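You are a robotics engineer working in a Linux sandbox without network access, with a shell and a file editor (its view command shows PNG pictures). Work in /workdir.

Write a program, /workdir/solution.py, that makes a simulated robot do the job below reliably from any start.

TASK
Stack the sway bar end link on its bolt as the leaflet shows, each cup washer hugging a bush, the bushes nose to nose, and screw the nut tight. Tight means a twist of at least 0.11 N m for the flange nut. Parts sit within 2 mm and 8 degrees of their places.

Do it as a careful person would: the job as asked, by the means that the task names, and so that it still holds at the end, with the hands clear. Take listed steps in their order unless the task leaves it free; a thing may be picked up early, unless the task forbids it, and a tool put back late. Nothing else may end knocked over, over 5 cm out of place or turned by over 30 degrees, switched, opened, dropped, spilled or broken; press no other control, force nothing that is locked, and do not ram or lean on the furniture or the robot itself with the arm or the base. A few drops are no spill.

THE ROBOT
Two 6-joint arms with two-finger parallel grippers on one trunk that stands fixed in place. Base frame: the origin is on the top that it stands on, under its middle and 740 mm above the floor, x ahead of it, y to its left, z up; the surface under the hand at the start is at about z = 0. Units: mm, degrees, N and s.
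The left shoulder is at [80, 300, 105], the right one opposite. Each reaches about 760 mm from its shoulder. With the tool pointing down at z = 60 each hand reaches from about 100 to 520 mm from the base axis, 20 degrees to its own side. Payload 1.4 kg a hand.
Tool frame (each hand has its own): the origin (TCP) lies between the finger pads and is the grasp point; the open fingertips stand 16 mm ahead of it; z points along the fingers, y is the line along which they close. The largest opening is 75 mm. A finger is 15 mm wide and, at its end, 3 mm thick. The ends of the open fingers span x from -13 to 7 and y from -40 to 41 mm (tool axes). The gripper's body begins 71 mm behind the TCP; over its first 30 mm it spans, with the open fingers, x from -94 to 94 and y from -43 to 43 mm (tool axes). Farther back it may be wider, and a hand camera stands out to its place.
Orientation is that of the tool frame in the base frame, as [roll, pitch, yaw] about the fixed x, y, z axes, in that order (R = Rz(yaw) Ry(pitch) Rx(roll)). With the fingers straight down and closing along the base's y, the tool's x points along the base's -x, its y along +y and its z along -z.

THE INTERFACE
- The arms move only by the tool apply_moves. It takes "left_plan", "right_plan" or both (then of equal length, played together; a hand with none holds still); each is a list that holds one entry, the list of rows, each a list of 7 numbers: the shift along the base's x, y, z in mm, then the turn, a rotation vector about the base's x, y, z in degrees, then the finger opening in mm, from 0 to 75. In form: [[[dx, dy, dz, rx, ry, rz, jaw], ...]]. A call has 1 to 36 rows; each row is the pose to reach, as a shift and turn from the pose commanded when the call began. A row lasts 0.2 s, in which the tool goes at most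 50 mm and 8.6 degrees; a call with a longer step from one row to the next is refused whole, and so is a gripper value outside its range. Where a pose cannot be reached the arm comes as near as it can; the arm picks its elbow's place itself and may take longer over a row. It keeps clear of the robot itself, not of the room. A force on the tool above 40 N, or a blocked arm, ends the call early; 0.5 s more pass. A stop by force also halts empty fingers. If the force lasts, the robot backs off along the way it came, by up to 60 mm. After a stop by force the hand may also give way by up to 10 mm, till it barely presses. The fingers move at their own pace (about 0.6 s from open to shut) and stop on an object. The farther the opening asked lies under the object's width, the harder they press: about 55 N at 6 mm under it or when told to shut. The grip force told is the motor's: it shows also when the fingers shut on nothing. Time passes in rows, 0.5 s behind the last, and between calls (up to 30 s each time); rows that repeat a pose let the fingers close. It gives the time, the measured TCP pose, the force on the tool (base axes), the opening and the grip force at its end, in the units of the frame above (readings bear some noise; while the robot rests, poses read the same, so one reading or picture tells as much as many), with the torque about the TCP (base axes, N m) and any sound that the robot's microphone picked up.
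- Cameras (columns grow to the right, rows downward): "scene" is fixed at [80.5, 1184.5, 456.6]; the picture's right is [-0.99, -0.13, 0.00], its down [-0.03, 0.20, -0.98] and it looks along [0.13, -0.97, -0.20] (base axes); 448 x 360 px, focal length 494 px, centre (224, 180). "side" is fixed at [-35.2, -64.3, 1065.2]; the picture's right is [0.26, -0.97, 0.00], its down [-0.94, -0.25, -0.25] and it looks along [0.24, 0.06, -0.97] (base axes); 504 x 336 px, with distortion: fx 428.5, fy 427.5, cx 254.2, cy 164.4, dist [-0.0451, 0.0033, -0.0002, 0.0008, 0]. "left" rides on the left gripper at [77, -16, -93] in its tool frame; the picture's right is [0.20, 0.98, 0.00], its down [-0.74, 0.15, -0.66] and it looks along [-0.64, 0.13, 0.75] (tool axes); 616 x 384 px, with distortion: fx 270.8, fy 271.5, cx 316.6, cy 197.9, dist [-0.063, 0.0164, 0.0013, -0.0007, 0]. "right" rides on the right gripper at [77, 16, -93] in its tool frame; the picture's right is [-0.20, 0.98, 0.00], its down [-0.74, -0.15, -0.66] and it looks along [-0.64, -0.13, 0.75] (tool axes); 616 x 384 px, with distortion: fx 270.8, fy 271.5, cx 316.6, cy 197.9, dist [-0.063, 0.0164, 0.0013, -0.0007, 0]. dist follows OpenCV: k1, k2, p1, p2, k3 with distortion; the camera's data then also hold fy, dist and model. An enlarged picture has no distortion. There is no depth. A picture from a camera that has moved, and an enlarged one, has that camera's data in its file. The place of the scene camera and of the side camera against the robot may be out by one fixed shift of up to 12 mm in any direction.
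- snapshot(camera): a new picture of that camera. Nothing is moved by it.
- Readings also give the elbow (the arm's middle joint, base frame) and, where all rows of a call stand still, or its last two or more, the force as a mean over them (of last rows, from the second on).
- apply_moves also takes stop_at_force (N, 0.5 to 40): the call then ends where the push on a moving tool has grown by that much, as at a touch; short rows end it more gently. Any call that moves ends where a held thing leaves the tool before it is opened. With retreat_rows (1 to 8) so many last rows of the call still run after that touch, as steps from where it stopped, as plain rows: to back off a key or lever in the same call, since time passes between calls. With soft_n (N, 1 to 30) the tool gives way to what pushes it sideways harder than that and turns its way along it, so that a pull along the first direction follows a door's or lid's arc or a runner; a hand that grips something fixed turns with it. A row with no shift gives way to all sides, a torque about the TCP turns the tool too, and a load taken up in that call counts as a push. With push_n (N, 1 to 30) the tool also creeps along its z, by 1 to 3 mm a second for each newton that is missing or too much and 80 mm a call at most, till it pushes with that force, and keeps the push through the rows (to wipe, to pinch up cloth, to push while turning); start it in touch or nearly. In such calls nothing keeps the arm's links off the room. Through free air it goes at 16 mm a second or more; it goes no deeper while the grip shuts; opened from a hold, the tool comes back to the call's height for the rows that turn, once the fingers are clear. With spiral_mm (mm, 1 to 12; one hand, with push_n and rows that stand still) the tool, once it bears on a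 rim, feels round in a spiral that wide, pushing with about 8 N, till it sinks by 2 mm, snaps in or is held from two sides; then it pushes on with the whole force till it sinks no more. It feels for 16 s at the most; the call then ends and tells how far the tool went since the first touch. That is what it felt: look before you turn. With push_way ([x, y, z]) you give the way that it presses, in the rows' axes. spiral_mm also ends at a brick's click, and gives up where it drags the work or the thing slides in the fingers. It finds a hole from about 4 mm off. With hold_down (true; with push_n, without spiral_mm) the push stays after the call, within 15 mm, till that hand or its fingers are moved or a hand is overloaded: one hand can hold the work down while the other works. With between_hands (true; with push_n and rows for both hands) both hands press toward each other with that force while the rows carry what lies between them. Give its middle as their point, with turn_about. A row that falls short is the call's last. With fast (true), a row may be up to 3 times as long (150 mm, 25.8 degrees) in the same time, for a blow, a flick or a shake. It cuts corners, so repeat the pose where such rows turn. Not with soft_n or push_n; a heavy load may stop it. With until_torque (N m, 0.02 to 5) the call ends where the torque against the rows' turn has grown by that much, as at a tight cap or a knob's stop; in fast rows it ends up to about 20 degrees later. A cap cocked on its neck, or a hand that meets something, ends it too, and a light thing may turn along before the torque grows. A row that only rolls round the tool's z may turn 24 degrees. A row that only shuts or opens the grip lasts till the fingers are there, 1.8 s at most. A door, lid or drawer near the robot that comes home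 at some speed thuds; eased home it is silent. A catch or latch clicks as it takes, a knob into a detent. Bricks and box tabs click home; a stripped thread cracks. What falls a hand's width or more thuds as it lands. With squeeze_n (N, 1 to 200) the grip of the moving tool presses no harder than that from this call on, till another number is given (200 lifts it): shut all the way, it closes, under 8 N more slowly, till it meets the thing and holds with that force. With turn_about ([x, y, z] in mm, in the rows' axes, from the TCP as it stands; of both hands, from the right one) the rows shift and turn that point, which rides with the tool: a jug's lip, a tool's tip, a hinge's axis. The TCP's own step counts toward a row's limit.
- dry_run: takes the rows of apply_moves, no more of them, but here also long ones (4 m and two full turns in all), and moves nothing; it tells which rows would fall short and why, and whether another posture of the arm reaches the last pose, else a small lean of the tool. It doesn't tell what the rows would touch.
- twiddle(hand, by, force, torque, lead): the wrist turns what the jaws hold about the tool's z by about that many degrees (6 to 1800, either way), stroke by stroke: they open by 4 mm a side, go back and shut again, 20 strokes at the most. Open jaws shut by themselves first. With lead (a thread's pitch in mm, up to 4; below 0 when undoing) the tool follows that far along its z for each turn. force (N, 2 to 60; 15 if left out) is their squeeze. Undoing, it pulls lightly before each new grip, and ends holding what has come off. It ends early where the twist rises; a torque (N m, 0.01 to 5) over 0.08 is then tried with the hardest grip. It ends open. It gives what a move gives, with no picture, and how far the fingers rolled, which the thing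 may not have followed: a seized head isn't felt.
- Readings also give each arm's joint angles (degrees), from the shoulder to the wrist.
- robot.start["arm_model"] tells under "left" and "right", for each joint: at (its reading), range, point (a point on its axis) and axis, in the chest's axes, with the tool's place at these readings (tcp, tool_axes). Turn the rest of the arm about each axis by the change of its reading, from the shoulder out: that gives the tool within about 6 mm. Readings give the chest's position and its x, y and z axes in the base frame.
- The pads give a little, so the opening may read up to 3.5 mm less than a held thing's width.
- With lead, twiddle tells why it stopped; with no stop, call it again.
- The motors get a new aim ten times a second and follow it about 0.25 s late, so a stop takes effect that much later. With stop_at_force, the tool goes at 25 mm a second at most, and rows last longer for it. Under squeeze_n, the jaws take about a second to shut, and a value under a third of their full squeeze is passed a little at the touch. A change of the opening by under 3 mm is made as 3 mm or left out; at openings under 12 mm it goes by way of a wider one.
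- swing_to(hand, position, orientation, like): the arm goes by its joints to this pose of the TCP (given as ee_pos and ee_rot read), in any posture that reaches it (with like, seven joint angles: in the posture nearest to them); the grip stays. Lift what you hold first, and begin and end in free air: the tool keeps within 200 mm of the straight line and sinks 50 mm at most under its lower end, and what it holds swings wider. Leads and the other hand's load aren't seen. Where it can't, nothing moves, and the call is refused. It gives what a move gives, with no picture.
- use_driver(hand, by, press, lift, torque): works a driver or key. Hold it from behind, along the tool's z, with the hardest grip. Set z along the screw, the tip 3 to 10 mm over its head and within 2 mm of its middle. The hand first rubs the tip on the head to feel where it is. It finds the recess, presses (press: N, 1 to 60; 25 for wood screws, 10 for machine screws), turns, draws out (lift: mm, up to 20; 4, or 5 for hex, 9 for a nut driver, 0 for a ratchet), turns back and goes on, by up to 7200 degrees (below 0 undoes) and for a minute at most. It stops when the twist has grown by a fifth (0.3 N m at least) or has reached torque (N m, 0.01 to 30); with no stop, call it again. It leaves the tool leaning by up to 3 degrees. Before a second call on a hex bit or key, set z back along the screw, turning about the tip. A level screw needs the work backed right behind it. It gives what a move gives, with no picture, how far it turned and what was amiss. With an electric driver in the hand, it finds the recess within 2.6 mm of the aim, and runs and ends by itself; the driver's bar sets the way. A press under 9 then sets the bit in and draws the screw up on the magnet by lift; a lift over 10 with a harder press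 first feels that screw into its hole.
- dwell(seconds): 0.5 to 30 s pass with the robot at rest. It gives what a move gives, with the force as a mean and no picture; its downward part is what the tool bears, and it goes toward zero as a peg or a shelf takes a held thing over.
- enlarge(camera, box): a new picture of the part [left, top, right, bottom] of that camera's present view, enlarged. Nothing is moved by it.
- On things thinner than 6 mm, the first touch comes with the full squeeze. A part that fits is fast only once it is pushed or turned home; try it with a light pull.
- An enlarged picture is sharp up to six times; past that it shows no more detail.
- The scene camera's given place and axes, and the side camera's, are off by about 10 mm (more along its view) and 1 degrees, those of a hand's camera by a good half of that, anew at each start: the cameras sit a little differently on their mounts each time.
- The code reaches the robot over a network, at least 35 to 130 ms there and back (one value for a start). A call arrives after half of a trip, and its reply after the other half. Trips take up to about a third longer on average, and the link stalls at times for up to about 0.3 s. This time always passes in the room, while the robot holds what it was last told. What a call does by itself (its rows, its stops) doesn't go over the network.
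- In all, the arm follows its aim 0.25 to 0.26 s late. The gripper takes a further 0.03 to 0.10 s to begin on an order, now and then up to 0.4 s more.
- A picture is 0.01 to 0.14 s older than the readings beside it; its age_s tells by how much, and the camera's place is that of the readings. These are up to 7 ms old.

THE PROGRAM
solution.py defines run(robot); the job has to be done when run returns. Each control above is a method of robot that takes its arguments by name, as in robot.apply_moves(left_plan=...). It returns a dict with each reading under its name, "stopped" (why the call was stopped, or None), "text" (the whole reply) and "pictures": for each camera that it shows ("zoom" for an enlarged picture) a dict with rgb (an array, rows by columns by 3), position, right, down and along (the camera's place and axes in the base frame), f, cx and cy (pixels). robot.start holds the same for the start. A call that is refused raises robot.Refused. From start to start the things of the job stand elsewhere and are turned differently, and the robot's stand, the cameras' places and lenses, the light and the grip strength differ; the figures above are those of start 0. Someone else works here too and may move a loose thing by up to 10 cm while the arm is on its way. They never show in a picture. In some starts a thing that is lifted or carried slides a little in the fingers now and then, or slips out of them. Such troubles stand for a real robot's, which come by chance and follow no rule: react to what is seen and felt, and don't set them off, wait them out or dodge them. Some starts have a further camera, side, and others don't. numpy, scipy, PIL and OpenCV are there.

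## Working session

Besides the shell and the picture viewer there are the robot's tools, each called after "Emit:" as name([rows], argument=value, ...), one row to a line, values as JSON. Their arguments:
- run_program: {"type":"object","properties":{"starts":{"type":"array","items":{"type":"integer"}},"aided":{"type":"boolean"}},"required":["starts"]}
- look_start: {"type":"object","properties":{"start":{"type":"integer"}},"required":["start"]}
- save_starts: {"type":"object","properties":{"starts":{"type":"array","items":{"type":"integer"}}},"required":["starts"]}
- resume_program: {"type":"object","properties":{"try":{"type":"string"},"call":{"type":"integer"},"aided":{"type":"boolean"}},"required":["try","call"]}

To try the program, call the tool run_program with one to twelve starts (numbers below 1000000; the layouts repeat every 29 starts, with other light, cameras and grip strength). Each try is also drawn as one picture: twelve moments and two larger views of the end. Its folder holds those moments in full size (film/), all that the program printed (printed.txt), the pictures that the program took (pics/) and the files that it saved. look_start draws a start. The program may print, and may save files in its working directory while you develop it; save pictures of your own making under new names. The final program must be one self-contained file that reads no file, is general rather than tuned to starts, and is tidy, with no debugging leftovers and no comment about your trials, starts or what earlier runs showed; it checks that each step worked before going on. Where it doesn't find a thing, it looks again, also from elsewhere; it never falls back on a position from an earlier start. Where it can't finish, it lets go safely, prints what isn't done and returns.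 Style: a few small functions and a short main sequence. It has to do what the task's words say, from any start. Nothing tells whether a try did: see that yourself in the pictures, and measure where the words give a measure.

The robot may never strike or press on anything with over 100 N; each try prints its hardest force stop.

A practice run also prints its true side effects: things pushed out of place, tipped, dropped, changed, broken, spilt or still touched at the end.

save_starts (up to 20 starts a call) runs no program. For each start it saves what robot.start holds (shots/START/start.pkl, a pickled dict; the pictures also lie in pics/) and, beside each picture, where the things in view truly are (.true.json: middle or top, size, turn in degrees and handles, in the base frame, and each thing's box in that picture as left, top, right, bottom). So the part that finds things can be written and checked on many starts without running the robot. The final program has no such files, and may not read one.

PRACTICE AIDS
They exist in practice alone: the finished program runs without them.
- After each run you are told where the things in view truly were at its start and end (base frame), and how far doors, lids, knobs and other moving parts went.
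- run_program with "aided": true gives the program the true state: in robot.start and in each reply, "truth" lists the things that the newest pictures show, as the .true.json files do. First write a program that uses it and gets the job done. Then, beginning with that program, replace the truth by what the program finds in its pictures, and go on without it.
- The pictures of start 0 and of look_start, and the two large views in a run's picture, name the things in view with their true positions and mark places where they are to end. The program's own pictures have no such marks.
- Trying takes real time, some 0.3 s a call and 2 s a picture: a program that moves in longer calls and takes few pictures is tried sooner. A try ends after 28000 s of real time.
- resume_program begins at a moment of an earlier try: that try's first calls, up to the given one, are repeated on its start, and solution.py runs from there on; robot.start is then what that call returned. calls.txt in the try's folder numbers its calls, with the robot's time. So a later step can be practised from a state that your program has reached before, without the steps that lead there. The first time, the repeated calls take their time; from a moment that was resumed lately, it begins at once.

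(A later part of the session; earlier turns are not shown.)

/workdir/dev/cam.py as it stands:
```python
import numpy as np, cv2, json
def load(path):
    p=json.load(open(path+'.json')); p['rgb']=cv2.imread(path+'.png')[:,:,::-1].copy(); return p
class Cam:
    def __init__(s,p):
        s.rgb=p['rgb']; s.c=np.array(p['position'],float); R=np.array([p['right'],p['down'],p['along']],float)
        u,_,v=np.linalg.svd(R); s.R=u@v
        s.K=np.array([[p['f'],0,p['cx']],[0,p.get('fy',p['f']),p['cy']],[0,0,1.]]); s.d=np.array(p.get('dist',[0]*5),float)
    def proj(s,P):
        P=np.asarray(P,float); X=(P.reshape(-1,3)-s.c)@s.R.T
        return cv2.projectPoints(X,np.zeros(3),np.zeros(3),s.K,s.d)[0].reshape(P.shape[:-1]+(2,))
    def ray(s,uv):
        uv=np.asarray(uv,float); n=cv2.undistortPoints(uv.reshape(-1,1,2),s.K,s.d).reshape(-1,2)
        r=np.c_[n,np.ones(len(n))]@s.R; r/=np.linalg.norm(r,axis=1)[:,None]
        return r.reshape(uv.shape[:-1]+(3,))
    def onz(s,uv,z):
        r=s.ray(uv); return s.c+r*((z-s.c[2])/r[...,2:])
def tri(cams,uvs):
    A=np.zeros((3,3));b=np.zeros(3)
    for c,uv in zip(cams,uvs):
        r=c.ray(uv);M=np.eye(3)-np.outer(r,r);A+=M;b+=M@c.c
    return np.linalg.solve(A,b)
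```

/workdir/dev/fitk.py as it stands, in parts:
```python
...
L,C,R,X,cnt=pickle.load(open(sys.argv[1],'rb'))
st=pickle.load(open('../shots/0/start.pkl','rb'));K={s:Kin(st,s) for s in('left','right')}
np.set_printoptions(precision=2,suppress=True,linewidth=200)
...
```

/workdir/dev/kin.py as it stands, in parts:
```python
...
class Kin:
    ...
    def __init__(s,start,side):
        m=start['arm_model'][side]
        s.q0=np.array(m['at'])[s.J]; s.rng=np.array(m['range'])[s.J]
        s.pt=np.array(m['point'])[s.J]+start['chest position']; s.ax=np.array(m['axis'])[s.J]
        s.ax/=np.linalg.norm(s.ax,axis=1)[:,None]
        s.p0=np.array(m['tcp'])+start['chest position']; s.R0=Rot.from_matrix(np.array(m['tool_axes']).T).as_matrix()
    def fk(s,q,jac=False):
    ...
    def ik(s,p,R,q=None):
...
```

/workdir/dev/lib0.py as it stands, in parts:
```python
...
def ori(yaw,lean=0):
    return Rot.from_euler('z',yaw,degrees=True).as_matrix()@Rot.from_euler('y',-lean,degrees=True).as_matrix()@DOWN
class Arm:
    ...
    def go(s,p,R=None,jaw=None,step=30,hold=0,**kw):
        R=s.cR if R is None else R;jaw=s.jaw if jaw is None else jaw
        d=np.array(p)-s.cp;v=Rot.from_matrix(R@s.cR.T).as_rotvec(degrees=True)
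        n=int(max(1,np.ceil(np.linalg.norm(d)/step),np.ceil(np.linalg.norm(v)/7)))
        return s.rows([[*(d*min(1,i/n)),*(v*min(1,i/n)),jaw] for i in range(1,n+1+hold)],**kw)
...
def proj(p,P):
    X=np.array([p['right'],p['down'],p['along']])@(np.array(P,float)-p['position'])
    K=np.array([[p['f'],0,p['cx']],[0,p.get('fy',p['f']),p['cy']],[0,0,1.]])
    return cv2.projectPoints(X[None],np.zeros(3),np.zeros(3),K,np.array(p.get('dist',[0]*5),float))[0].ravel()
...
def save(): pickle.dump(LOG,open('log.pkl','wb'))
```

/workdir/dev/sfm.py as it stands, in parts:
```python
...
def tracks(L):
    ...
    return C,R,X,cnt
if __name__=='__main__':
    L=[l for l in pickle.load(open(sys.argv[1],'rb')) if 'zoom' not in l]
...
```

```bash
cd /workdir; ls runs; cut -c1-260 runs/*7_start0/fr.txt
```

```text
003_start5
004_start0
006_start0
007_start0
007_start16
0 [ 0.72 -0.67  0.74 -0.34  0.86  0.78] lag [-0.72  0.67 -0.74  0.34 -0.86 -0.78] [-2.2 -0.6 -2.1]
1 [ 1.07  0.3  -0.22  0.25  0.93  1.09] lag [-0.07  0.7  -0.78  0.75  0.07 -0.09] [-1.7  0.6 -1.2]
2 [ 1.92  1.52 -1.35  1.42  1.72  1.96] lag [ 0.08  0.47 -0.64  0.58  0.28  0.04] [-2.6  1.3 -2.5]
2.2 [ 2.05  1.64 -1.52  1.58  1.63  1.98] lag [ 0.15  0.56 -0.68  0.62  0.57  0.22] [-1.1 -0.1 -1.4]
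2.4 [ 2.14  1.66 -1.54  1.59  1.56  2.07] lag [ 0.26  0.74 -0.86  0.81  0.84  0.33] [-1.  -0.1 -0.9]
2.6 [ 2.58  2.25 -2.23  2.25  2.36  2.57] lag [ 0.03  0.35 -0.36  0.35  0.24  0.03] [-3.   1.  -1.6]
2.4 [ 2.38  2.24 -2.31  2.15  2.19  2.38] lag [ 0.02  0.16 -0.09  0.25  0.21  0.01] [-0.3 -1.7  0.6]
2.2 [ 2.31  2.22 -2.26  2.12  2.2   2.41] lag [-0.11 -0.02  0.06  0.08  0.   -0.21] [ 0.2 -0.2 -0.5]
2 [ 2.21  2.19 -2.21  2.09  2.17  2.32] lag [-0.21 -0.19  0.21 -0.09 -0.17 -0.32] [ 0.2 -0.2 -0.2]
1.8 [ 2.18  2.23 -2.06  1.91  2.16  2.29] lag [-0.38 -0.43  0.26 -0.11 -0.36 -0.49] [ 1.8 -0.2 -0.4]
1.6 [ 2.09  2.15 -1.93  1.85  2.13  2.2 ] lag [-0.49 -0.55  0.33 -0.25 -0.53 -0.6 ] [ 1.3 -0.4  1.7]
1.4 [ 1.68  2.15 -1.88  1.82  1.75  1.63] lag [-0.28 -0.75  0.48 -0.42 -0.35 -0.23] [ 0.5 -0.3 -0.3]
1.2 [ 1.49  1.93 -1.57  1.43  1.66  1.73] lag [-0.29 -0.73  0.38 -0.23 -0.46 -0.53] [ 1.9 -0.7  1.3]
1 [ 1.28  1.87 -1.45  1.47  1.6   1.53] lag [-0.28 -0.87  0.45 -0.47 -0.6  -0.53] [ 2.4 -0.6  0.8]
0 [ 0.31  0.76 -0.37  0.46  0.71  0.64] lag [-0.31 -0.76  0.37 -0.46 -0.71 -0.64] [1.7 0.1 0.5]
-1 [-0.68 -0.03  0.25 -0.4  -0.28 -0.44] lag [-0.32 -0.97  0.75 -0.6  -0.72 -0.56] [ 1.9 -0.7  1.5]
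-1 [-0.7  -0.06  0.31 -0.42 -0.29 -0.46] lag [-0.3  -0.94  0.69 -0.58 -0.71 -0.54] [ 1.7 -0.7  0.8]
0 [-0.35  0.05  0.2  -0.34 -0.12 -0.04] lag [ 0.34 -0.06 -0.19  0.34  0.12  0.04] [-1.6  0.7  0.1]
1 [ 0.84  0.25 -0.35  0.44  0.75  0.59] lag [ 0.16  0.75 -0.65  0.56  0.25  0.41] [-2.6  0.2 -1.8]
1.1 [ 0.95  0.44 -0.39  0.39  0.69  0.69] lag [ 0.15  0.66 -0.71  0.71  0.41  0.41] [-2.8 -0.2 -1.3]
1.2 [ 0.95  0.45 -0.42  0.42  0.69  0.69] lag [ 0.25  0.75 -0.78  0.78  0.51  0.51] [-1.2  0.  -0.7]
1.3 [ 1.01  1.04 -1.03  0.93  0.82  0.92] lag [ 0.29  0.26 -0.27  0.37  0.48  0.38] [ 0.7 -0.3 -0.6]
(0, 0, -3) [0.1  0.47 2.91] lag [ 0.27  0.03  0.62 -0.39  0.47  0.36]
(0, 0, -3) [-1.    0.47  2.11] lag [ 0.27 -0.16  0.71 -0.79  0.43  0.37]
(0, 0, -3) [-1.    0.47  0.21] lag [ 0.25 -0.32  0.48 -0.69  0.4   0.37]
(2, 0, 0) [-2.4  -0.43  0.11] lag [ 0.11  0.11 -0.04 -0.51  0.36  0.23]
(2, 0, 0) [-4.   -0.23 -0.69] lag [ 0.22  0.32 -0.43 -0.53  0.48  0.33]
(2, 0, 0) [-4.7  -0.33 -1.09] lag [ 0.21  0.5  -0.73 -0.41  0.48  0.32]
[382.2, 325.2, 193.6] [382.1 325.2 193.5]
120 20 0 0 left hand would fall short: row 1 (row 1: the arm would meet the robot's body; short by 53.0 mm and 3.0 degrees; no clear posture reaches the last pose from here; it does with the tool turned by [0.0, 30.0, 0.0] degrees about the base axes)
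160 20 0 0 left hand would fall short: row 1 (row 1: the arm would meet the robot's body; short by 5.0 mm and 0.0 degrees; no clear posture reaches the last pose from here; it does with the tool turned by [-11.0, 11.0, 0.0] degrees about the base axes)
200 20 0 0 every row is in reach
240 20 0 0 every row is in reach
280 20 0 0 every row is in reach
120 20 0 45 every row is in reach
160 20 0 45 every row is in reach
200 20 0 45 every row is in reach
240 20 0 45 every row is in reach
280 20 0 45 every row is in reach
120 20 0 90 left hand would fall short: row 1 (row 1: the arm would meet the robot's body; short by 17.0 mm and 6.0 degrees; no clear posture reaches the last pose from here; it does with the tool turned by [-11.0, 11.0, 0.0] degrees about the base axes)
160 20 0 90 every row is in reach
200 20 0 90 every row is in reach
240 20 0 90 every row is in reach
280 20 0 90 every row is in reach
120 20 20 0 left hand would fall short: row 1 (row 1: the arm would meet the robot's body; short by 86.0 mm and 0.0 degrees; no clear posture reaches the last pose from here)
160 20 20 0 left hand would fall short: row 1 (row 1: the arm would meet the robot's body; short by 53.0 mm and 0.0 degrees; no clear posture reaches the last pose from here; it does with the tool turned by [-20.0, 21.0, -7.0] degrees about the base axes)
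200 20 20 0 every row is in reach
240 20 20 0 every row is in reach
280 20 20 0 every row is in reach
120 20 20 45 every row is in reach
160 20 20 45 every row is in reach
200 20 20 45 every row is in reach
240 20 20 45 every row is in reach
280 20 20 45 every row is in reach
120 20 20 90 left hand would fall short: row 1 (row 1: the arm would meet the robot's body; short by 17.0 mm and 5.0 degrees; no clear posture reaches the last pose from here; it does with the tool turned by [-11.0, 10.0, 4.0] degrees about the base axes)
160 20 20 90 every row is in reach
200 20 20 90 every row is in reach
240 20 20 90 every row is in reach
280 20 20 90 every row is in reach
dict_keys(['stopped', 'text', 'every row is in reach', 'pictures'])
stopped in row 18 (left hand): the force on the tool changed by as much as was asked; the commanded pose now lies on the row's line, as far along as the tool got [381.3 400.   17.9] [-0.6  0.   1.2] clock: 35.3
left_ee_pos: [381.3, 400.0, 17.9]
left_ee_rot: [179.4, 20.3, 180.0]
left_ft_force: [-0.6, 0.0, 1.2]
left_torque: [-0.04, 0.03, 0.0]
left_gripper_width: 74.9
left_grasp_force: 0.0
left_join
[378.3 398.7  18.9] [-3.  -1.3 -4. ] [ 0.3 -0.2  0.2]
[378.4 399.2  21.4] [-2.9 -0.8 -6.5] [-0.5 -0.6 -0.6]
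[378.  399.1  24.8] [-3.3 -0.9 -8.1] [-0.5 -0.5 -0.8]
(array([-0.8,  0.3, -7.7]), array([-0.9,  1. , -0.1]), array([-0.7,  0.3, -1.2]))
```

```bash
cd /workdir; python3 - <<'E'
import pickle,numpy as np
from PIL import Image
L=pickle.load(open('runs/007_start16/log.pkl','rb'))
Z=[l for l in L if 'zoom' in l]
im=Image.new('RGB',(462*4,288*4))
for i,l in enumerate(Z): im.paste(Image.fromarray(l['pic']['rgb'][::-1,::-1]).resize((462,288)),(462*(i%4),288*(i//4)))
im.save('dev/m.png')
E
```

```text
(no output)
```

View /workdir/dev/m.png

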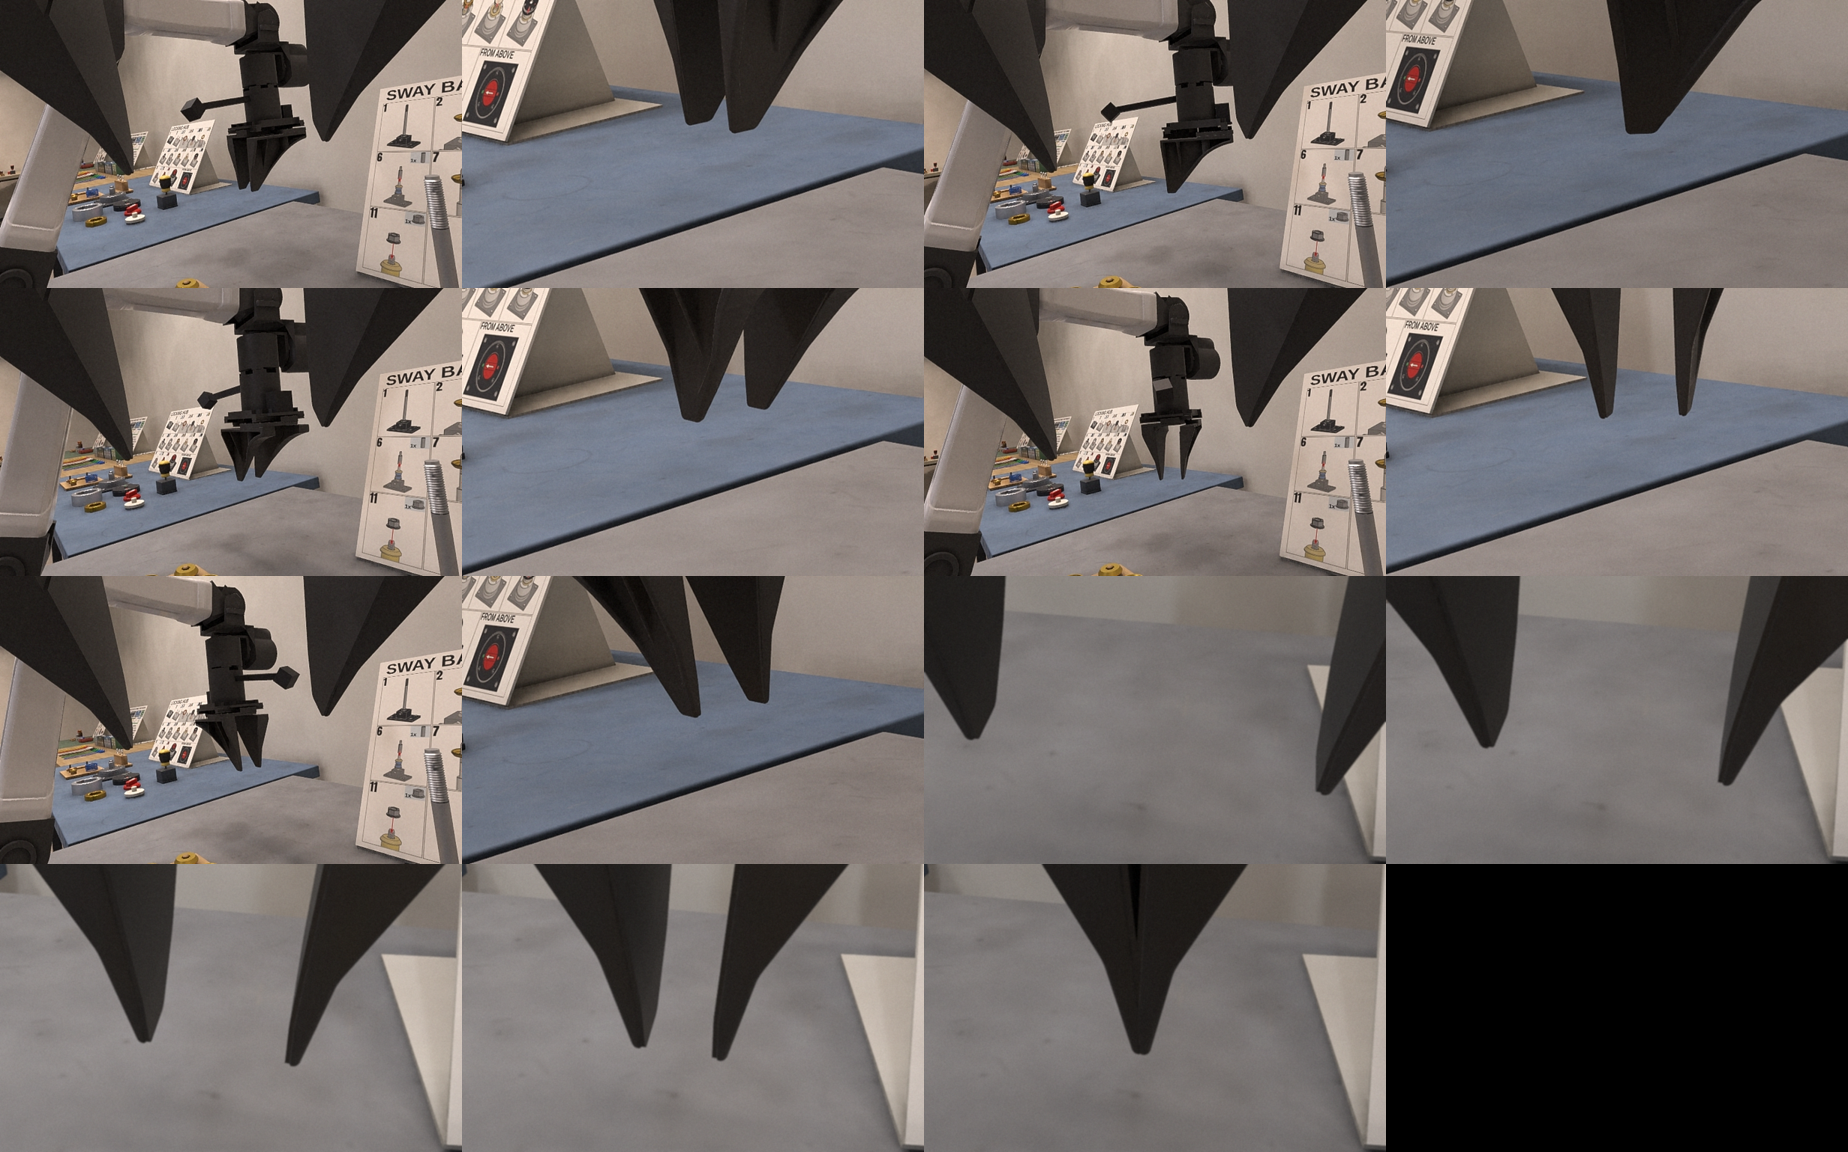

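```bash
cd /workdir/dev; python3 - <<'E'
import pickle,numpy as np,cv2
from cam import *
L=pickle.load(open('../runs/007_start16/log.pkl','rb'))
Z=[l for l in L if 'zoom' in l]
from lib0 import ori
def rect(l,yaw,ax,rng,s,step):
    c=Cam(l['pic']);R=ori(yaw,0);p=np.array([380,270,150.])
    a=np.arange(rng[0],rng[1],1/s);b=np.arange(rng[2],rng[3],1/s)
    A,B=np.meshgrid(a,b);P=p+A[...,None]*R[:,ax]+B[...,None]*R[:,2]
    uv=c.proj(P).astype(np.float32);im=cv2.remap(c.rgb,uv[...,0],uv[...,1],cv2.INTER_CUBIC)
    im=(255*(im/255.)**.55).astype(np.uint8)[:,:,::-1].copy()
    for v in range(-400,400,step):
        x=int((v-rng[0])*s);y=int((v-rng[2])*s)
        cv2.line(im,(x,0),(x,2000),(0,160,0),1);cv2.line(im,(0,y),(2000,y),(0,160,0),1)
        cv2.putText(im,str(v),(x+1,12),0,.35,(0,0,255));cv2.putText(im,str(v),(0,y-1),0,.35,(0,0,255))
    return im
a=rect(Z[2],-45,0,(-140,130,-290,40),2,20);b=rect(Z[3],-45,0,(-50,30,-55,27.5),8,5);c=rect(Z[6],45,1,(-80,80,-290,40),2,20)
d=rect(Z[7],45,1,(-35,35,-55,27.5),8,5)
cv2.imwrite('m.png',np.hstack([a,b,c,d])[:,:1990])
E
cd /workdir; (cat dev/lib0.py; sed -n '1,/^DOWN/p' dev/kin.py | head -n -1) > solution.py; cat >> solution.py <<'E'
np.set_printoptions(precision=2,suppress=True,linewidth=200)
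def run(robot):
    L=Arm(robot,'left');k=Kin(robot.start,'left')
    out=open('fr.txt','w')
    def P(*a): print(*a,file=out)
    L.go([300,300,200],ori(0,20));L.go([400,400,205],ori(16,22))
    qc0=k.ik(L.cp,L.cR,L.q)[0];p0,R0=k.fk(qc0)
    rng=np.random.default_rng(1)
    def jgo(qs):
        rows=[]
        for q in qs:
            p,Q=k.fk(q);rows.append([*(p-L.cp),*Rot.from_matrix(Q@L.cR.T).as_rotvec(degrees=True),75])
        L.rows(rows)
    D=np.array([.3,.8,.6,.6,.6,.5])
    schemes={'alt1':[a*(-1)**i for i,a in enumerate(np.linspace(4,.5,12))]+[0],
      'alt2':[a*(-1)**(i//2) for i,a in enumerate(np.linspace(2.5,.5,16))]+[0],
      'ramp':[3,3,3,2,1,0,0],'step':[2.5,2.5,2.5,0,0],'slow':[3,3,3,2.5,2,1.5,1,.5,0]}
    for n,s in schemes.items():
        E=[];Q=[]
        for t in range(7):
            tp=p0+rng.uniform(-2,2,3);q=k.ik(tp,R0,qc0)[0]
            jgo([q+D*a*np.array([1,-1,1,1,1,1]) for a in s]);E.append(L.p-tp);Q.append(k.ik(L.p,L.R,q)[0]-q)
        P(n,np.mean(E,0),np.std(E,0),np.mean(Q,0),np.std(Q,0))
    E=[]
    for t in range(7):
        tp=p0+rng.uniform(-2,2,3);L.go(tp+[0,0,20],R0);L.go(tp,R0,step=5);E.append(L.p-tp)
    P('vert',np.mean(E,0),np.std(E,0))
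E
```

```text
(no output)
```

View /workdir/dev/m.png

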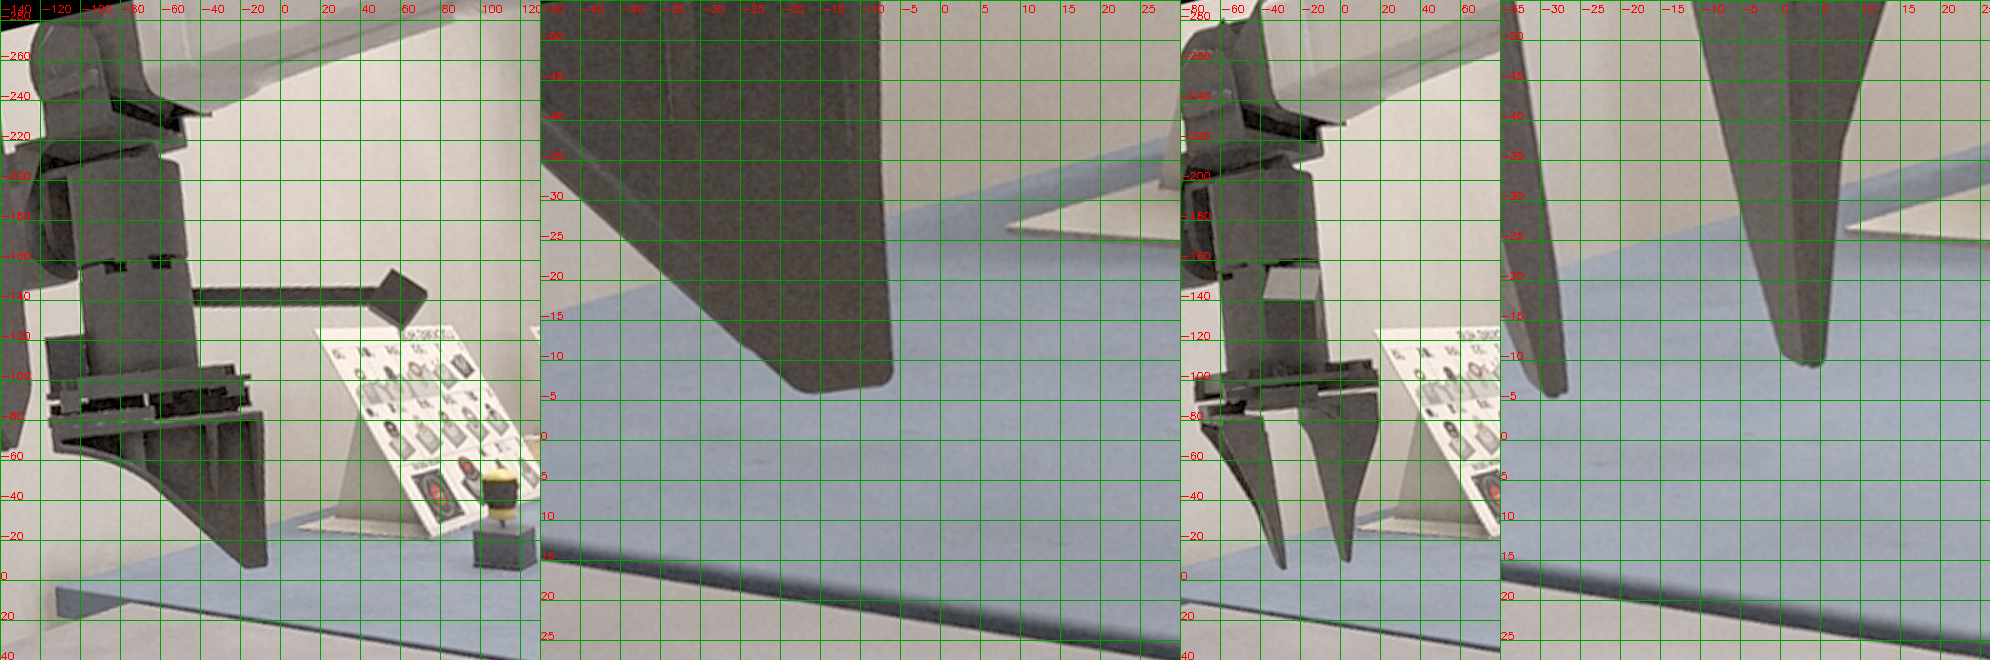

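Emit:
run_program(starts=[0,16,3,4])

```text
start 0: the program ran to its end; ended at 110 s after 51 calls; force stops 0; side effects: none; picture: runs/008_start0/film.png
truly, at the start (base frame, mm): cup washer middle [306.0, 252.0, 27.0], turned -94.0 degrees; blue link bush middle [384.0, -118.0, 10.0], turned -152.0 degrees; blue link bush middle [224.0, -257.0, 22.0], turned -100.0 degrees; cup washer middle [302.0, 192.0, 24.0], turned -94.0 degrees; spacer tube middle [238.0, -70.0, 23.0], turned -84.0 degrees; cup washer middle [358.0, 188.0, 27.0], turned -94.0 degrees; yellow link bush middle [284.0, 48.0, 14.0], turned 17.0 degrees; yellow link bush middle [280.0, -267.0, 22.0], turned -100.0 degrees; cup washer middle [362.0, 248.0, 24.0], turned -94.0 degrees; flange nut middle [241.0, 60.0, 6.0], turned -175.0 degrees; washer board middle [330.0, 190.0, 15.0], turned -94.0 degrees; bush board middle [263.0, -203.0, 11.0], turned -100.0 degrees; end link leaflet middle [580.0, -142.0, 133.0], turned -88.0 degrees
truly, at the end (base frame, mm): cup washer middle [306.0, 252.0, 27.0], turned -94.0 degrees; blue link bush middle [384.0, -118.0, 10.0], turned -152.0 degrees; blue link bush middle [224.0, -257.0, 22.0], turned -100.0 degrees; cup washer middle [302.0, 192.0, 24.0], turned -94.0 degrees; spacer tube middle [238.0, -70.0, 23.0], turned -84.0 degrees; cup washer middle [358.0, 188.0, 27.0], turned -94.0 degrees; yellow link bush middle [284.0, 48.0, 14.0], turned 17.0 degrees; yellow link bush middle [280.0, -267.0, 22.0], turned -100.0 degrees; cup washer middle [362.0, 248.0, 24.0], turned -94.0 degrees; flange nut middle [241.0, 60.0, 6.0], turned -175.0 degrees; bush board middle [263.0, -203.0, 11.0], turned -100.0 degrees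; end link leaflet middle [580.0, -142.0, 133.0], turned -88.0 degrees; washer board middle [330.0, 190.0, 15.0], turned -94.0 degrees; nylon cam middle [360.0, 805.0, 13.0], turned -90.0 degrees

start 16: the program ran to its end; ended at 112 s after 51 calls; force stops 0; side effects: none; picture: runs/008_start16/film.png
truly, at the start (base frame, mm): cup washer middle [219.0, 301.0, 27.0], turned -90.0 degrees; blue link bush middle [300.0, -111.0, 10.0], turned -132.0 degrees; blue link bush middle [370.0, -361.0, 22.0], turned -63.0 degrees; cup washer middle [219.0, 241.0, 24.0], turned -90.0 degrees; spacer tube middle [349.0, 11.0, 23.0], turned 9.0 degrees; cup washer middle [275.0, 241.0, 27.0], turned -90.0 degrees; yellow link bush middle [428.0, 35.0, 10.0], turned -63.0 degrees; yellow link bush middle [420.0, -336.0, 22.0], turned -63.0 degrees; cup washer middle [275.0, 301.0, 24.0], turned -90.0 degrees; flange nut middle [236.0, -66.0, 6.0], turned 133.0 degrees; bush board middle [368.0, -295.0, 11.0], turned -63.0 degrees; washer board middle [247.0, 241.0, 15.0], turned -90.0 degrees; end link leaflet middle [599.0, -17.0, 133.0], turned -85.0 degrees
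truly, at the end (base frame, mm): cup washer middle [219.0, 301.0, 27.0], turned -90.0 degrees; blue link bush middle [300.0, -111.0, 10.0], turned -132.0 degrees; blue link bush middle [370.0, -361.0, 22.0], turned -63.0 degrees; cup washer middle [219.0, 241.0, 24.0], turned -90.0 degrees; spacer tube middle [349.0, 11.0, 23.0], turned 9.0 degrees; cup washer middle [275.0, 241.0, 27.0], turned -90.0 degrees; yellow link bush middle [428.0, 35.0, 10.0], turned -63.0 degrees; yellow link bush middle [420.0, -336.0, 22.0], turned -63.0 degrees; cup washer middle [275.0, 301.0, 24.0], turned -90.0 degrees; flange nut middle [236.0, -66.0, 6.0], turned 133.0 degrees; bush board middle [368.0, -295.0, 11.0], turned -63.0 degrees; washer board middle [247.0, 241.0, 15.0], turned -90.0 degrees; end link leaflet middle [599.0, -17.0, 133.0], turned -85.0 degrees

start 3: the program ran to its end; ended at 111 s after 51 calls; force stops 0; side effects: none; picture: runs/008_start3/film.png
truly, at the start (base frame, mm): cup washer middle [200.0, 139.0, 27.0], turned -114.0 degrees; blue link bush middle [393.0, -49.0, 10.0], turned -165.0 degrees; blue link bush middle [287.0, -267.0, 22.0], turned -77.0 degrees; cup washer middle [175.0, 84.0, 24.0], turned -114.0 degrees; spacer tube middle [373.0, 5.0, 23.0], turned -18.0 degrees; cup washer middle [226.0, 61.0, 27.0], turned -114.0 degrees; yellow link bush middle [327.0, -381.0, 10.0], turned -126.0 degrees; yellow link bush middle [341.0, -254.0, 22.0], turned -77.0 degrees; cup washer middle [251.0, 116.0, 24.0], turned -114.0 degrees; flange nut middle [375.0, 349.0, 6.0], turned -11.0 degrees; bush board middle [301.0, -202.0, 11.0], turned -77.0 degrees; end link leaflet middle [571.0, -64.0, 133.0],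 turned -87.0 degrees; washer board middle [201.0, 72.0, 15.0], turned -114.0 degrees
truly, at the end (base frame, mm): cup washer middle [200.0, 139.0, 27.0], turned -114.0 degrees; blue link bush middle [393.0, -49.0, 10.0], turned -165.0 degrees; blue link bush middle [287.0, -267.0, 22.0], turned -77.0 degrees; cup washer middle [175.0, 84.0, 24.0], turned -114.0 degrees; spacer tube middle [373.0, 5.0, 23.0], turned -18.0 degrees; cup washer middle [226.0, 61.0, 27.0], turned -114.0 degrees; yellow link bush middle [327.0, -381.0, 10.0], turned -126.0 degrees; yellow link bush middle [341.0, -254.0, 22.0], turned -77.0 degrees; cup washer middle [251.0, 116.0, 24.0], turned -114.0 degrees; flange nut middle [375.0, 349.0, 6.0], turned -11.0 degrees; bush board middle [301.0, -202.0, 11.0], turned -77.0 degrees; end link leaflet middle [571.0, -64.0, 133.0], turned -87.0 degrees; washer board middle [201.0, 72.0, 15.0], turned -114.0 degrees

start 4: the program ran to its end; ended at 111 s after 51 calls; force stops 0; side effects: none; picture: runs/008_start4/film.png
truly, at the start (base frame, mm): cup washer middle [286.0, 223.0, 27.0], turned -80.0 degrees; blue link bush middle [340.0, 14.0, 10.0], turned -140.0 degrees; blue link bush middle [345.0, -354.0, 22.0], turned -83.0 degrees; cup washer middle [296.0, 164.0, 24.0], turned -80.0 degrees; spacer tube middle [398.0, -85.0, 23.0], turned -131.0 degrees; cup washer middle [351.0, 174.0, 27.0], turned -80.0 degrees; yellow link bush middle [217.0, -177.0, 10.0], turned -126.0 degrees; yellow link bush middle [401.0, -347.0, 22.0], turned -83.0 degrees; cup washer middle [341.0, 233.0, 24.0], turned -80.0 degrees; flange nut middle [299.0, -133.0, 14.0], turned -37.0 degrees; bush board middle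 [366.0, -291.0, 11.0], turned -83.0 degrees; washer board middle [324.0, 169.0, 15.0], turned -80.0 degrees; end link leaflet middle [565.0, -43.0, 133.0], turned -87.0 degrees
truly, at the end (base frame, mm): cup washer middle [286.0, 223.0, 27.0], turned -80.0 degrees; blue link bush middle [340.0, 14.0, 10.0], turned -140.0 degrees; blue link bush middle [345.0, -354.0, 22.0], turned -83.0 degrees; cup washer middle [296.0, 164.0, 24.0], turned -80.0 degrees; spacer tube middle [398.0, -85.0, 23.0], turned -131.0 degrees; cup washer middle [351.0, 174.0, 27.0], turned -80.0 degrees; yellow link bush middle [217.0, -177.0, 10.0], turned -126.0 degrees; yellow link bush middle [401.0, -347.0, 22.0], turned -83.0 degrees; cup washer middle [341.0, 233.0, 24.0], turned -80.0 degrees; flange nut middle [299.0, -133.0, 14.0], turned -37.0 degrees; bush board middle [366.0, -291.0, 11.0], turned -83.0 degrees; end link leaflet middle [565.0, -43.0, 133.0], turned -87.0 degrees; washer board middle [324.0, 169.0, 15.0], turned -80.0 degrees
```

```bash
cd /workdir; tail -n 9 runs/008*/fr.txt; ls -l --time-style=full-iso runs/008*/fr.txt runs/008*/solution.py
```

```text
==> runs/008_start0/fr.txt <==
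alt1 [ 0.33  0.02 -0.96] [0.35 0.42 0.67] [ 0.03  0.14  0.04 -0.05  0.03 -0.04] [0.06 0.06 0.13 0.1  0.05 0.08]
alt2 [ 0.54  0.02 -0.94] [0.42 0.28 0.56] [ 0.04  0.18 -0.02 -0.04  0.03 -0.03] [0.06 0.16 0.19 0.19 0.07 0.09]
ramp [-3.99 -1.4   0.83] [0.74 0.44 0.43] [ 0.23 -0.46  0.26  0.64  0.49  0.32] [0.09 0.13 0.2  0.28 0.06 0.22]
step [-4.31 -2.5   0.7 ] [0.68 0.74 0.72] [ 0.33 -0.79  0.72  0.35  0.37  0.3 ] [0.12 0.19 0.2  0.07 0.07 0.14]
slow [-4.15 -1.93  0.87] [0.53 0.43 0.51] [ 0.29 -0.66  0.51  0.46  0.48  0.41] [0.05 0.06 0.1  0.17 0.09 0.08]
vert [-0.    0.47 -3.54] [0.55 0.71 0.6 ]

==> runs/008_start16/fr.txt <==
alt1 [ 0.11 -0.11 -1.08] [0.85 0.46 0.3 ] [ 0.02  0.07  0.15 -0.09 -0.01 -0.07] [0.11 0.09 0.12 0.12 0.14 0.16]
alt2 [-0.41 -0.11 -1.25] [0.35 0.33 0.58] [-0.02  0.03  0.22 -0.03 -0.06 -0.12] [0.07 0.09 0.16 0.09 0.13 0.09]
ramp [-4.24 -1.26  0.43] [0.53 0.34 0.49] [ 0.26 -0.6   0.53  0.45  0.61  0.28] [0.1  0.1  0.15 0.11 0.13 0.13]
step [-4.34 -1.99  0.99] [0.46 0.47 0.47] [ 0.34 -0.8   0.67  0.34  0.55  0.26] [0.08 0.16 0.23 0.12 0.14 0.12]
slow [-4.6  -1.66  0.77] [0.38 0.28 0.44] [ 0.34 -0.65  0.5   0.56  0.73  0.42] [0.05 0.07 0.08 0.09 0.14 0.17]
vert [ 0.11  0.73 -3.32] [0.35 0.54 0.38]

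==> runs/008_start3/fr.txt <==
alt1 [ 0.4  -0.39 -1.11] [0.44 0.4  0.48] [ 0.05  0.07  0.16 -0.15 -0.05  0.02] [0.07 0.1  0.12 0.11 0.15 0.09]
alt2 [-0.18 -0.1  -0.87] [0.47 0.28 0.47] [-0.01  0.05  0.12 -0.01 -0.06 -0.13] [0.09 0.08 0.17 0.13 0.16 0.1 ]
ramp [-4.21 -1.27  0.04] [0.84 0.27 0.62] [ 0.22 -0.41  0.36  0.64  0.55  0.33] [0.09 0.23 0.37 0.25 0.15 0.13]
step [-3.59 -1.57  0.71] [0.72 0.79 0.48] [ 0.21 -0.45  0.29  0.55  0.34  0.25] [0.11 0.21 0.27 0.27 0.05 0.1 ]
slow [-3.92 -1.7   0.4 ] [0.91 0.44 0.22] [ 0.27 -0.48  0.39  0.55  0.53  0.49] [0.1  0.12 0.12 0.15 0.19 0.17]
vert [ 0.45  0.46 -3.51] [0.38 0.5  0.84]

==> runs/008_start4/fr.txt <==
alt1 [-0.17 -0.19 -0.8 ] [1.2  0.57 0.53] [ 0.08  0.1   0.04  0.07  0.12 -0.02] [0.09 0.25 0.35 0.11 0.11 0.16]
alt2 [-0.22  0.2  -1.14] [0.7  0.58 0.68] [-0.01  0.1   0.11  0.01  0.05 -0.05] [0.08 0.19 0.28 0.18 0.1  0.08]
ramp [-4.6  -1.77  0.43] [0.54 0.71 1.11] [ 0.27 -0.49  0.35  0.73  0.52  0.33] [0.09 0.17 0.32 0.14 0.13 0.16]
step [-4.75 -2.16  0.85] [0.79 0.39 0.77] [ 0.26 -0.66  0.49  0.63  0.4   0.37] [0.09 0.13 0.28 0.27 0.11 0.09]
slow [-4.29 -1.89  0.11] [0.91 0.18 0.85] [ 0.32 -0.54  0.51  0.55  0.56  0.4 ] [0.07 0.13 0.24 0.21 0.22 0.17]
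vert [-0.19  0.24 -3.02] [0.27 0.78 0.6 ]
-rw-r--r-- 1 agent agent  602 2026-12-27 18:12:39.891214237 +0000 runs/008_start0/fr.txt
-rw-r--r-- 1 agent agent 5390 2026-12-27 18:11:13.960977905 +0000 runs/008_start0/solution.py
-rw-r--r-- 1 agent agent  602 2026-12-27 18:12:43.816800805 +0000 runs/008_start16/fr.txt
-rw-r--r-- 1 agent agent 5390 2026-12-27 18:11:12.826109694 +0000 runs/008_start16/solution.py
-rw-r--r-- 1 agent agent  602 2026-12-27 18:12:41.564356844 +0000 runs/008_start3/fr.txt
-rw-r--r-- 1 agent agent 5390 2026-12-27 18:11:11.613342106 +0000 runs/008_start3/solution.py
-rw-r--r-- 1 agent agent  602 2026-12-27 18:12:42.457633873 +0000 runs/008_start4/fr.txt
-rw-r--r-- 1 agent agent 5390 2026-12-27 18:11:14.972392879 +0000 runs/008_start4/solution.py
```

```bash
cd /workdir
cd dev; cat > core.py <<'E'
import numpy as np, cv2
from scipy.spatial.transform import Rotation
from scipy.optimize import least_squares
UP=np.array([0,0,1.])
JOINTS=[0,1,3,4,5,6]
def unit(v):
    v=np.asarray(v,float); return v/np.maximum(np.linalg.norm(v,axis=-1,keepdims=True),1e-9)
def turn(v):
    v=np.asarray(v,float)
    return Rotation.from_rotvec(v.reshape(-1,3),degrees=True).as_matrix().reshape(v.shape+(3,))
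def turn_of(R):
    return Rotation.from_matrix(R.reshape(-1,3,3)).as_rotvec(degrees=True).reshape(R.shape[:-1])
def mv(R,v): return (R@np.asarray(v,float)[...,None])[...,0]
def T(R): return np.swapaxes(R,-1,-2)
class Chain:
    def __init__(s,start,side):
        m=start['arm_model'][side]
        s.at=np.array(m['at'])[JOINTS]; s.range=np.array(m['range'])[JOINTS]
        s.points=np.array(m['point'])[JOINTS]+start['chest position']; s.axes=unit(np.array(m['axis'])[JOINTS])
        s.tcp=np.array(m['tcp'])+start['chest position']; s.tool=turn(turn_of(np.array(m['tool_axes']).T))
    def fk(s,q,full=False):
        Q=turn((np.asarray(q)-s.at)[...,None]*s.axes);R=np.eye(3);t=np.zeros(3);A=[];P=[]
        for j in range(6):
            t=mv(R,s.points[j]-Q[...,j,:,:]@s.points[j])+t;R=R@Q[...,j,:,:]
            A.append(R@s.axes[j]);P.append(R@s.points[j]+t)
        p=R@s.tcp+t
        return (p,R@s.tool,np.stack(A,-2),np.stack(P,-2)) if full else (p,R@s.tool)
    def ik(s,p,R,q):
        q=np.broadcast_to(q,p.shape[:-1]+(6,)).astype(float)
        for i in range(30):
            pp,RR,A,P=s.fk(q,True)
            e=np.concatenate([p-pp,3*turn_of(R@T(RR))],-1)
            if np.abs(e).max()<.01:break
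            J=np.concatenate([np.radians(np.cross(A,pp[...,None,:]-P)),3*A],-1)
            d=np.linalg.solve(J@T(J)+.01*np.eye(6),J@e[...,None])[...,0]
            q=q+d/np.maximum(1,np.abs(d).max(-1,keepdims=True)/25)
        return q,np.linalg.norm(e,axis=-1)
E
cat > cal1.py <<'E'
import pickle,sys,time
from core import *
from cam import Cam
from sfm import tracks
np.set_printoptions(precision=2,suppress=True,linewidth=200)
LL=pickle.load(open('../runs/006_start0/log.pkl','rb'))
print([np.abs(a['pic']['position']-b['pic']['position']).max().round(2) for a,b in zip(LL,LL[1:]) if 'zoom' in b])
print([round(np.abs(a['pic']['along']-b['pic']['along']).max()*57.3,2) for a,b in zip(LL,LL[1:]) if 'zoom' in b])
L=[l for l in LL if 'zoom' not in l]
try: Tr=pickle.load(open('tr0.pkl','rb'))
except: Tr=tracks(L);pickle.dump(Tr,open('tr0.pkl','wb'))
st=pickle.load(open('../shots/0/start.pkl','rb'));S=['left','right'];K=[Chain(st,s) for s in S]
for l in LL: l['cam']=Cam(l['pic']);l['a']=S.index(l['side'])
mount=[(np.mean([l['R'].T@(l['cam'].c-l['p']) for l in L if l['a']==a],0),turn(np.mean([turn_of(l['R'].T@l['cam'].R.T) for l in L if l['a']==a],0))) for a in (0,1)]
for l in LL:
    m,M=mount[l['a']];R=l['cam'].R.T@M.T;p=l['cam'].c-R@m;k=K[l['a']]
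    l['qq']=k.ik(p,R,l['q'])[0]; 
    pp,RR,A,P=k.fk(l['qq'],True)
    hand=pp+RR@[-44,0,-130]
    g=np.cross(A,hand-P)[:,2]*1.0; g[:3]+=np.cross(A[:3],(P[2]+P[3])/2-P[:3])[:,2]*1.0;g[1]+=np.cross(A[1],P[2]-P[1])[2]*.7
    l['g']=g/np.array([300,600,400,100,100,100])
    l['lag']=np.tanh((k.ik(l['cp'],l['cR'],l['q'])[0]-l['qq'])/.1)
ci=np.array([i for t in Tr for i,_ in t]);pi=np.array([k for k,t in enumerate(Tr) for _ in t])
ob=np.array([L[i]['cam'].ray(u)@L[i]['cam'].R.T for t in Tr for i,u in t])
def poses(x,L):
    C=np.zeros((len(L),3));Rr=np.zeros((len(L),3,3))
    for a in (0,1):
        I=[i for i,l in enumerate(L) if l['a']==a];y=x.reshape(2,-1)[a]
        if not I: continue
        q=np.array([L[i]['qq']+y[:6]+y[12:18]*L[i]['g']+y[18:24]*np.tanh(L[i]['g']*8) for i in I])
        p,R=K[a].fk(q);C[I]=p+R@(mount[a][0]+y[6:9]);Rr[I]=R@turn(y[9:12])@mount[a][1]
    return C,Rr
def errs(x,w):
    C,R=poses(x,L);r=mv(R[ci],ob);M=(np.eye(3)-r[:,:,None]*r[:,None,:])*w[:,None,None]
    A=np.zeros((len(Tr),3,3));b=np.zeros((len(Tr),3));np.add.at(A,pi,M);np.add.at(b,pi,mv(M,C[ci]))
    X=np.linalg.solve(A+1e-9*np.eye(3),b[...,None])[...,0];d=X[pi]-C[ci];n=np.linalg.norm(d,axis=1)
    return np.cross(r,d/n[:,None])*271,n,X
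def fit(pr):
    pr=np.tile(pr,2);x=np.zeros(48);w=np.ones(len(ci));n=w*400
    for s in (20,10,5,2,1,.7,.5,.5,.5):
        e,n,X=errs(x,w*(400/n)**2);w=1/(1+(np.linalg.norm(e,axis=1)/s)**2);W=w*(400/n)**2
        f=lambda x:np.r_[(errs(x,W)[0]*np.sqrt(w)[:,None]).ravel()/max(s,1),x/pr]
        r0=f(x);J=np.array([(f(x+d)-r0)/.01 for d in np.eye(48)*.01]).T;x=x-np.linalg.lstsq(J,r0)[0]
    e=np.linalg.norm(errs(x,W)[0],axis=1);print('med',np.median(e),(e<1).mean());print(x.reshape(2,-1))
    return x
if __name__=='__main__':
    b=[2]*6+[4]*3+[.5]*3
    for pr in (b+[1e-3]*12,b+[1]*6+[1e-3]*6,b+[1]*12):
        x=fit(pr)
    C,R=poses(x,LL);pickle.dump([(l['tag'],l.get('zoom'),l['side'],dict(l['pic'],position=c,right=r[:,0],down=r[:,1],along=r[:,2])) for l,c,r in zip(LL,C,R)],open('cal0.pkl','wb'))
E
time python3 cal1.py
```

```text
[np.float64(0.1), np.float64(0.0), np.float64(0.0), np.float64(0.0), np.float64(0.0), np.float64(0.0), np.float64(0.0), np.float64(0.0), np.float64(0.0), np.float64(0.0), np.float64(0.0), np.float64(0.0), np.float64(0.0), np.float64(0.0), np.float64(0.0), np.float64(0.0), np.float64(0.0)]
[np.float64(0.0), np.float64(0.0), np.float64(0.0), np.float64(0.0), np.float64(0.0), np.float64(0.01), np.float64(0.0), np.float64(0.0), np.float64(0.0), np.float64(0.0), np.float64(0.01), np.float64(0.0), np.float64(0.0), np.float64(0.01), np.float64(0.01), np.float64(0.01), np.float64(0.0)]
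med 0.39555727584890465 0.8170096021947874
[[  0.29   0.15   0.91  -0.09  -0.17  -0.42   7.06   0.39 -12.08   0.01  -0.55  -0.02  -0.    -0.    -0.    -0.    -0.    -0.    -0.    -0.    -0.     0.    -0.    -0.  ]
 [ -0.33   0.63   0.68   0.92  -1.81  -2.84   0.17  -2.78  -6.94  -0.15  -0.16  -0.08  -0.     0.    -0.    -0.    -0.     0.     0.    -0.    -0.    -0.    -0.     0.  ]]
med 0.3764683257531976 0.8260631001371742
[[ 0.25 -0.53  1.72 -0.19 -0.14 -0.44  6.45  0.72 -9.92  0.11 -0.55 -0.02  0.   -0.48  0.31 -0.47 -1.16 -0.01 -0.    0.   -0.   -0.   -0.   -0.  ]
 [-0.18  0.56  0.16  0.86 -1.8  -2.86  0.11 -2.19 -3.49 -0.14 -0.22 -0.11  0.   -0.02 -0.52 -0.4  -1.33  0.   -0.   -0.   -0.   -0.   -0.    0.  ]]
med 0.37712212588757243 0.8263374485596707
[[ 0.23 -0.45  1.6  -0.4  -0.12 -0.43  6.57  0.58 -8.94  0.1  -0.6  -0.02  0.   -0.54  0.49 -0.61 -0.83 -0.01 -0.    0.1  -0.4  -0.1  -0.14 -0.07]
 [-0.16  0.22  0.31  0.85 -1.73 -2.87 -0.07 -2.33 -1.75 -0.19 -0.28 -0.1  -0.    0.03 -0.35 -0.54 -0.12  0.    0.   -0.26 -0.08 -0.06 -0.39  0.02]]
real	0m20.330s
user	0m23.828s
sys	0m1.250s
```

```bash
cd /workdir/dev; python3 - <<'E'
import pickle,numpy as np,cv2
from cam import *
LL=pickle.load(open('../runs/006_start0/log.pkl','rb'))
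for a,b in list(zip(LL,LL[1:])):
    if 'zoom' not in b: continue
    A=Cam(a['pic']);B=Cam(b['pic'])
    h,w=B.rgb.shape[:2];uv=np.stack(np.meshgrid(np.arange(w),np.arange(h)),-1).astype(float)
    m=A.proj(B.c+B.ray(uv)*300).astype(np.float32)
    g=cv2.cvtColor(cv2.remap(A.rgb,m[...,0],m[...,1],cv2.INTER_CUBIC),7).astype(np.float32);z=cv2.GaussianBlur(cv2.cvtColor(B.rgb,7).astype(np.float32),(0,0),3)
    W=np.eye(2,3,dtype=np.float32);cc,W=cv2.findTransformECC(z,g,W,cv2.MOTION_AFFINE)
    print(b['tag'],b['zoom'],round(cc,3),(W@[308,192,1]-[308,192]).round(2),np.diag(W).round(4),B.K[0,0],B.K[1,1])
E
```

```text
wdown 4 0.986 [-1.   -0.58] [1.0002 0.9946] 1074.2 1074.2
wdown 4 0.993 [-1.09 -0.93] [1.0007 0.9915] 1074.2 1074.2
wup 4 0.981 [-1.08 -1.03] [1.0027 0.995 ] 1074.2 1074.2
wup 4 0.99 [-1.21 -0.48] [1.0006 0.9982] 1074.2 1074.2
nut 4 0.977 [-1.03 -1.09] [1.0001 1.0028] 1073.6 1073.6
nut 4 0.989 [ 0.12 -0.38] [0.9983 1.0022] 1068.7 1068.7
ylie 4 0.994 [-1.4  -0.68] [0.9996 0.9976] 1071.2 1071.2
ydown 4 0.993 [-0.41 -1.16] [1.0057 1.006 ] 1073.6 1073.6
ydown 4 0.996 [-1.02 -1.16] [1.0019 1.0036] 1072.4 1072.4
bup 4 0.994 [-0.97 -0.39] [0.9995 0.996 ] 1071.2 1071.2
bup 4 0.99 [-0.89 -0.5 ] [0.9987 0.9849] 1071.2 1071.2
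tube 4 0.991 [-1.39 -0.76] [1.0007 1.0008] 1072.4 1072.4
tube 4 0.993 [-0.7  -0.19] [0.9994 0.9966] 1072.4 1072.4
tip 4 0.988 [-1.63 -2.03] [0.9994 1.0061] 1066.3 1066.3
base 3 0.993 [-0.7  -0.61] [0.9994 0.999 ] 793.5 793.5
tip 4 0.988 [-1.07 -1.08] [1.0011 0.9978] 1074.2 1074.2
base 3 0.993 [-0.71 -0.5 ] [1.0006 0.9996] 801.7 801.7
```

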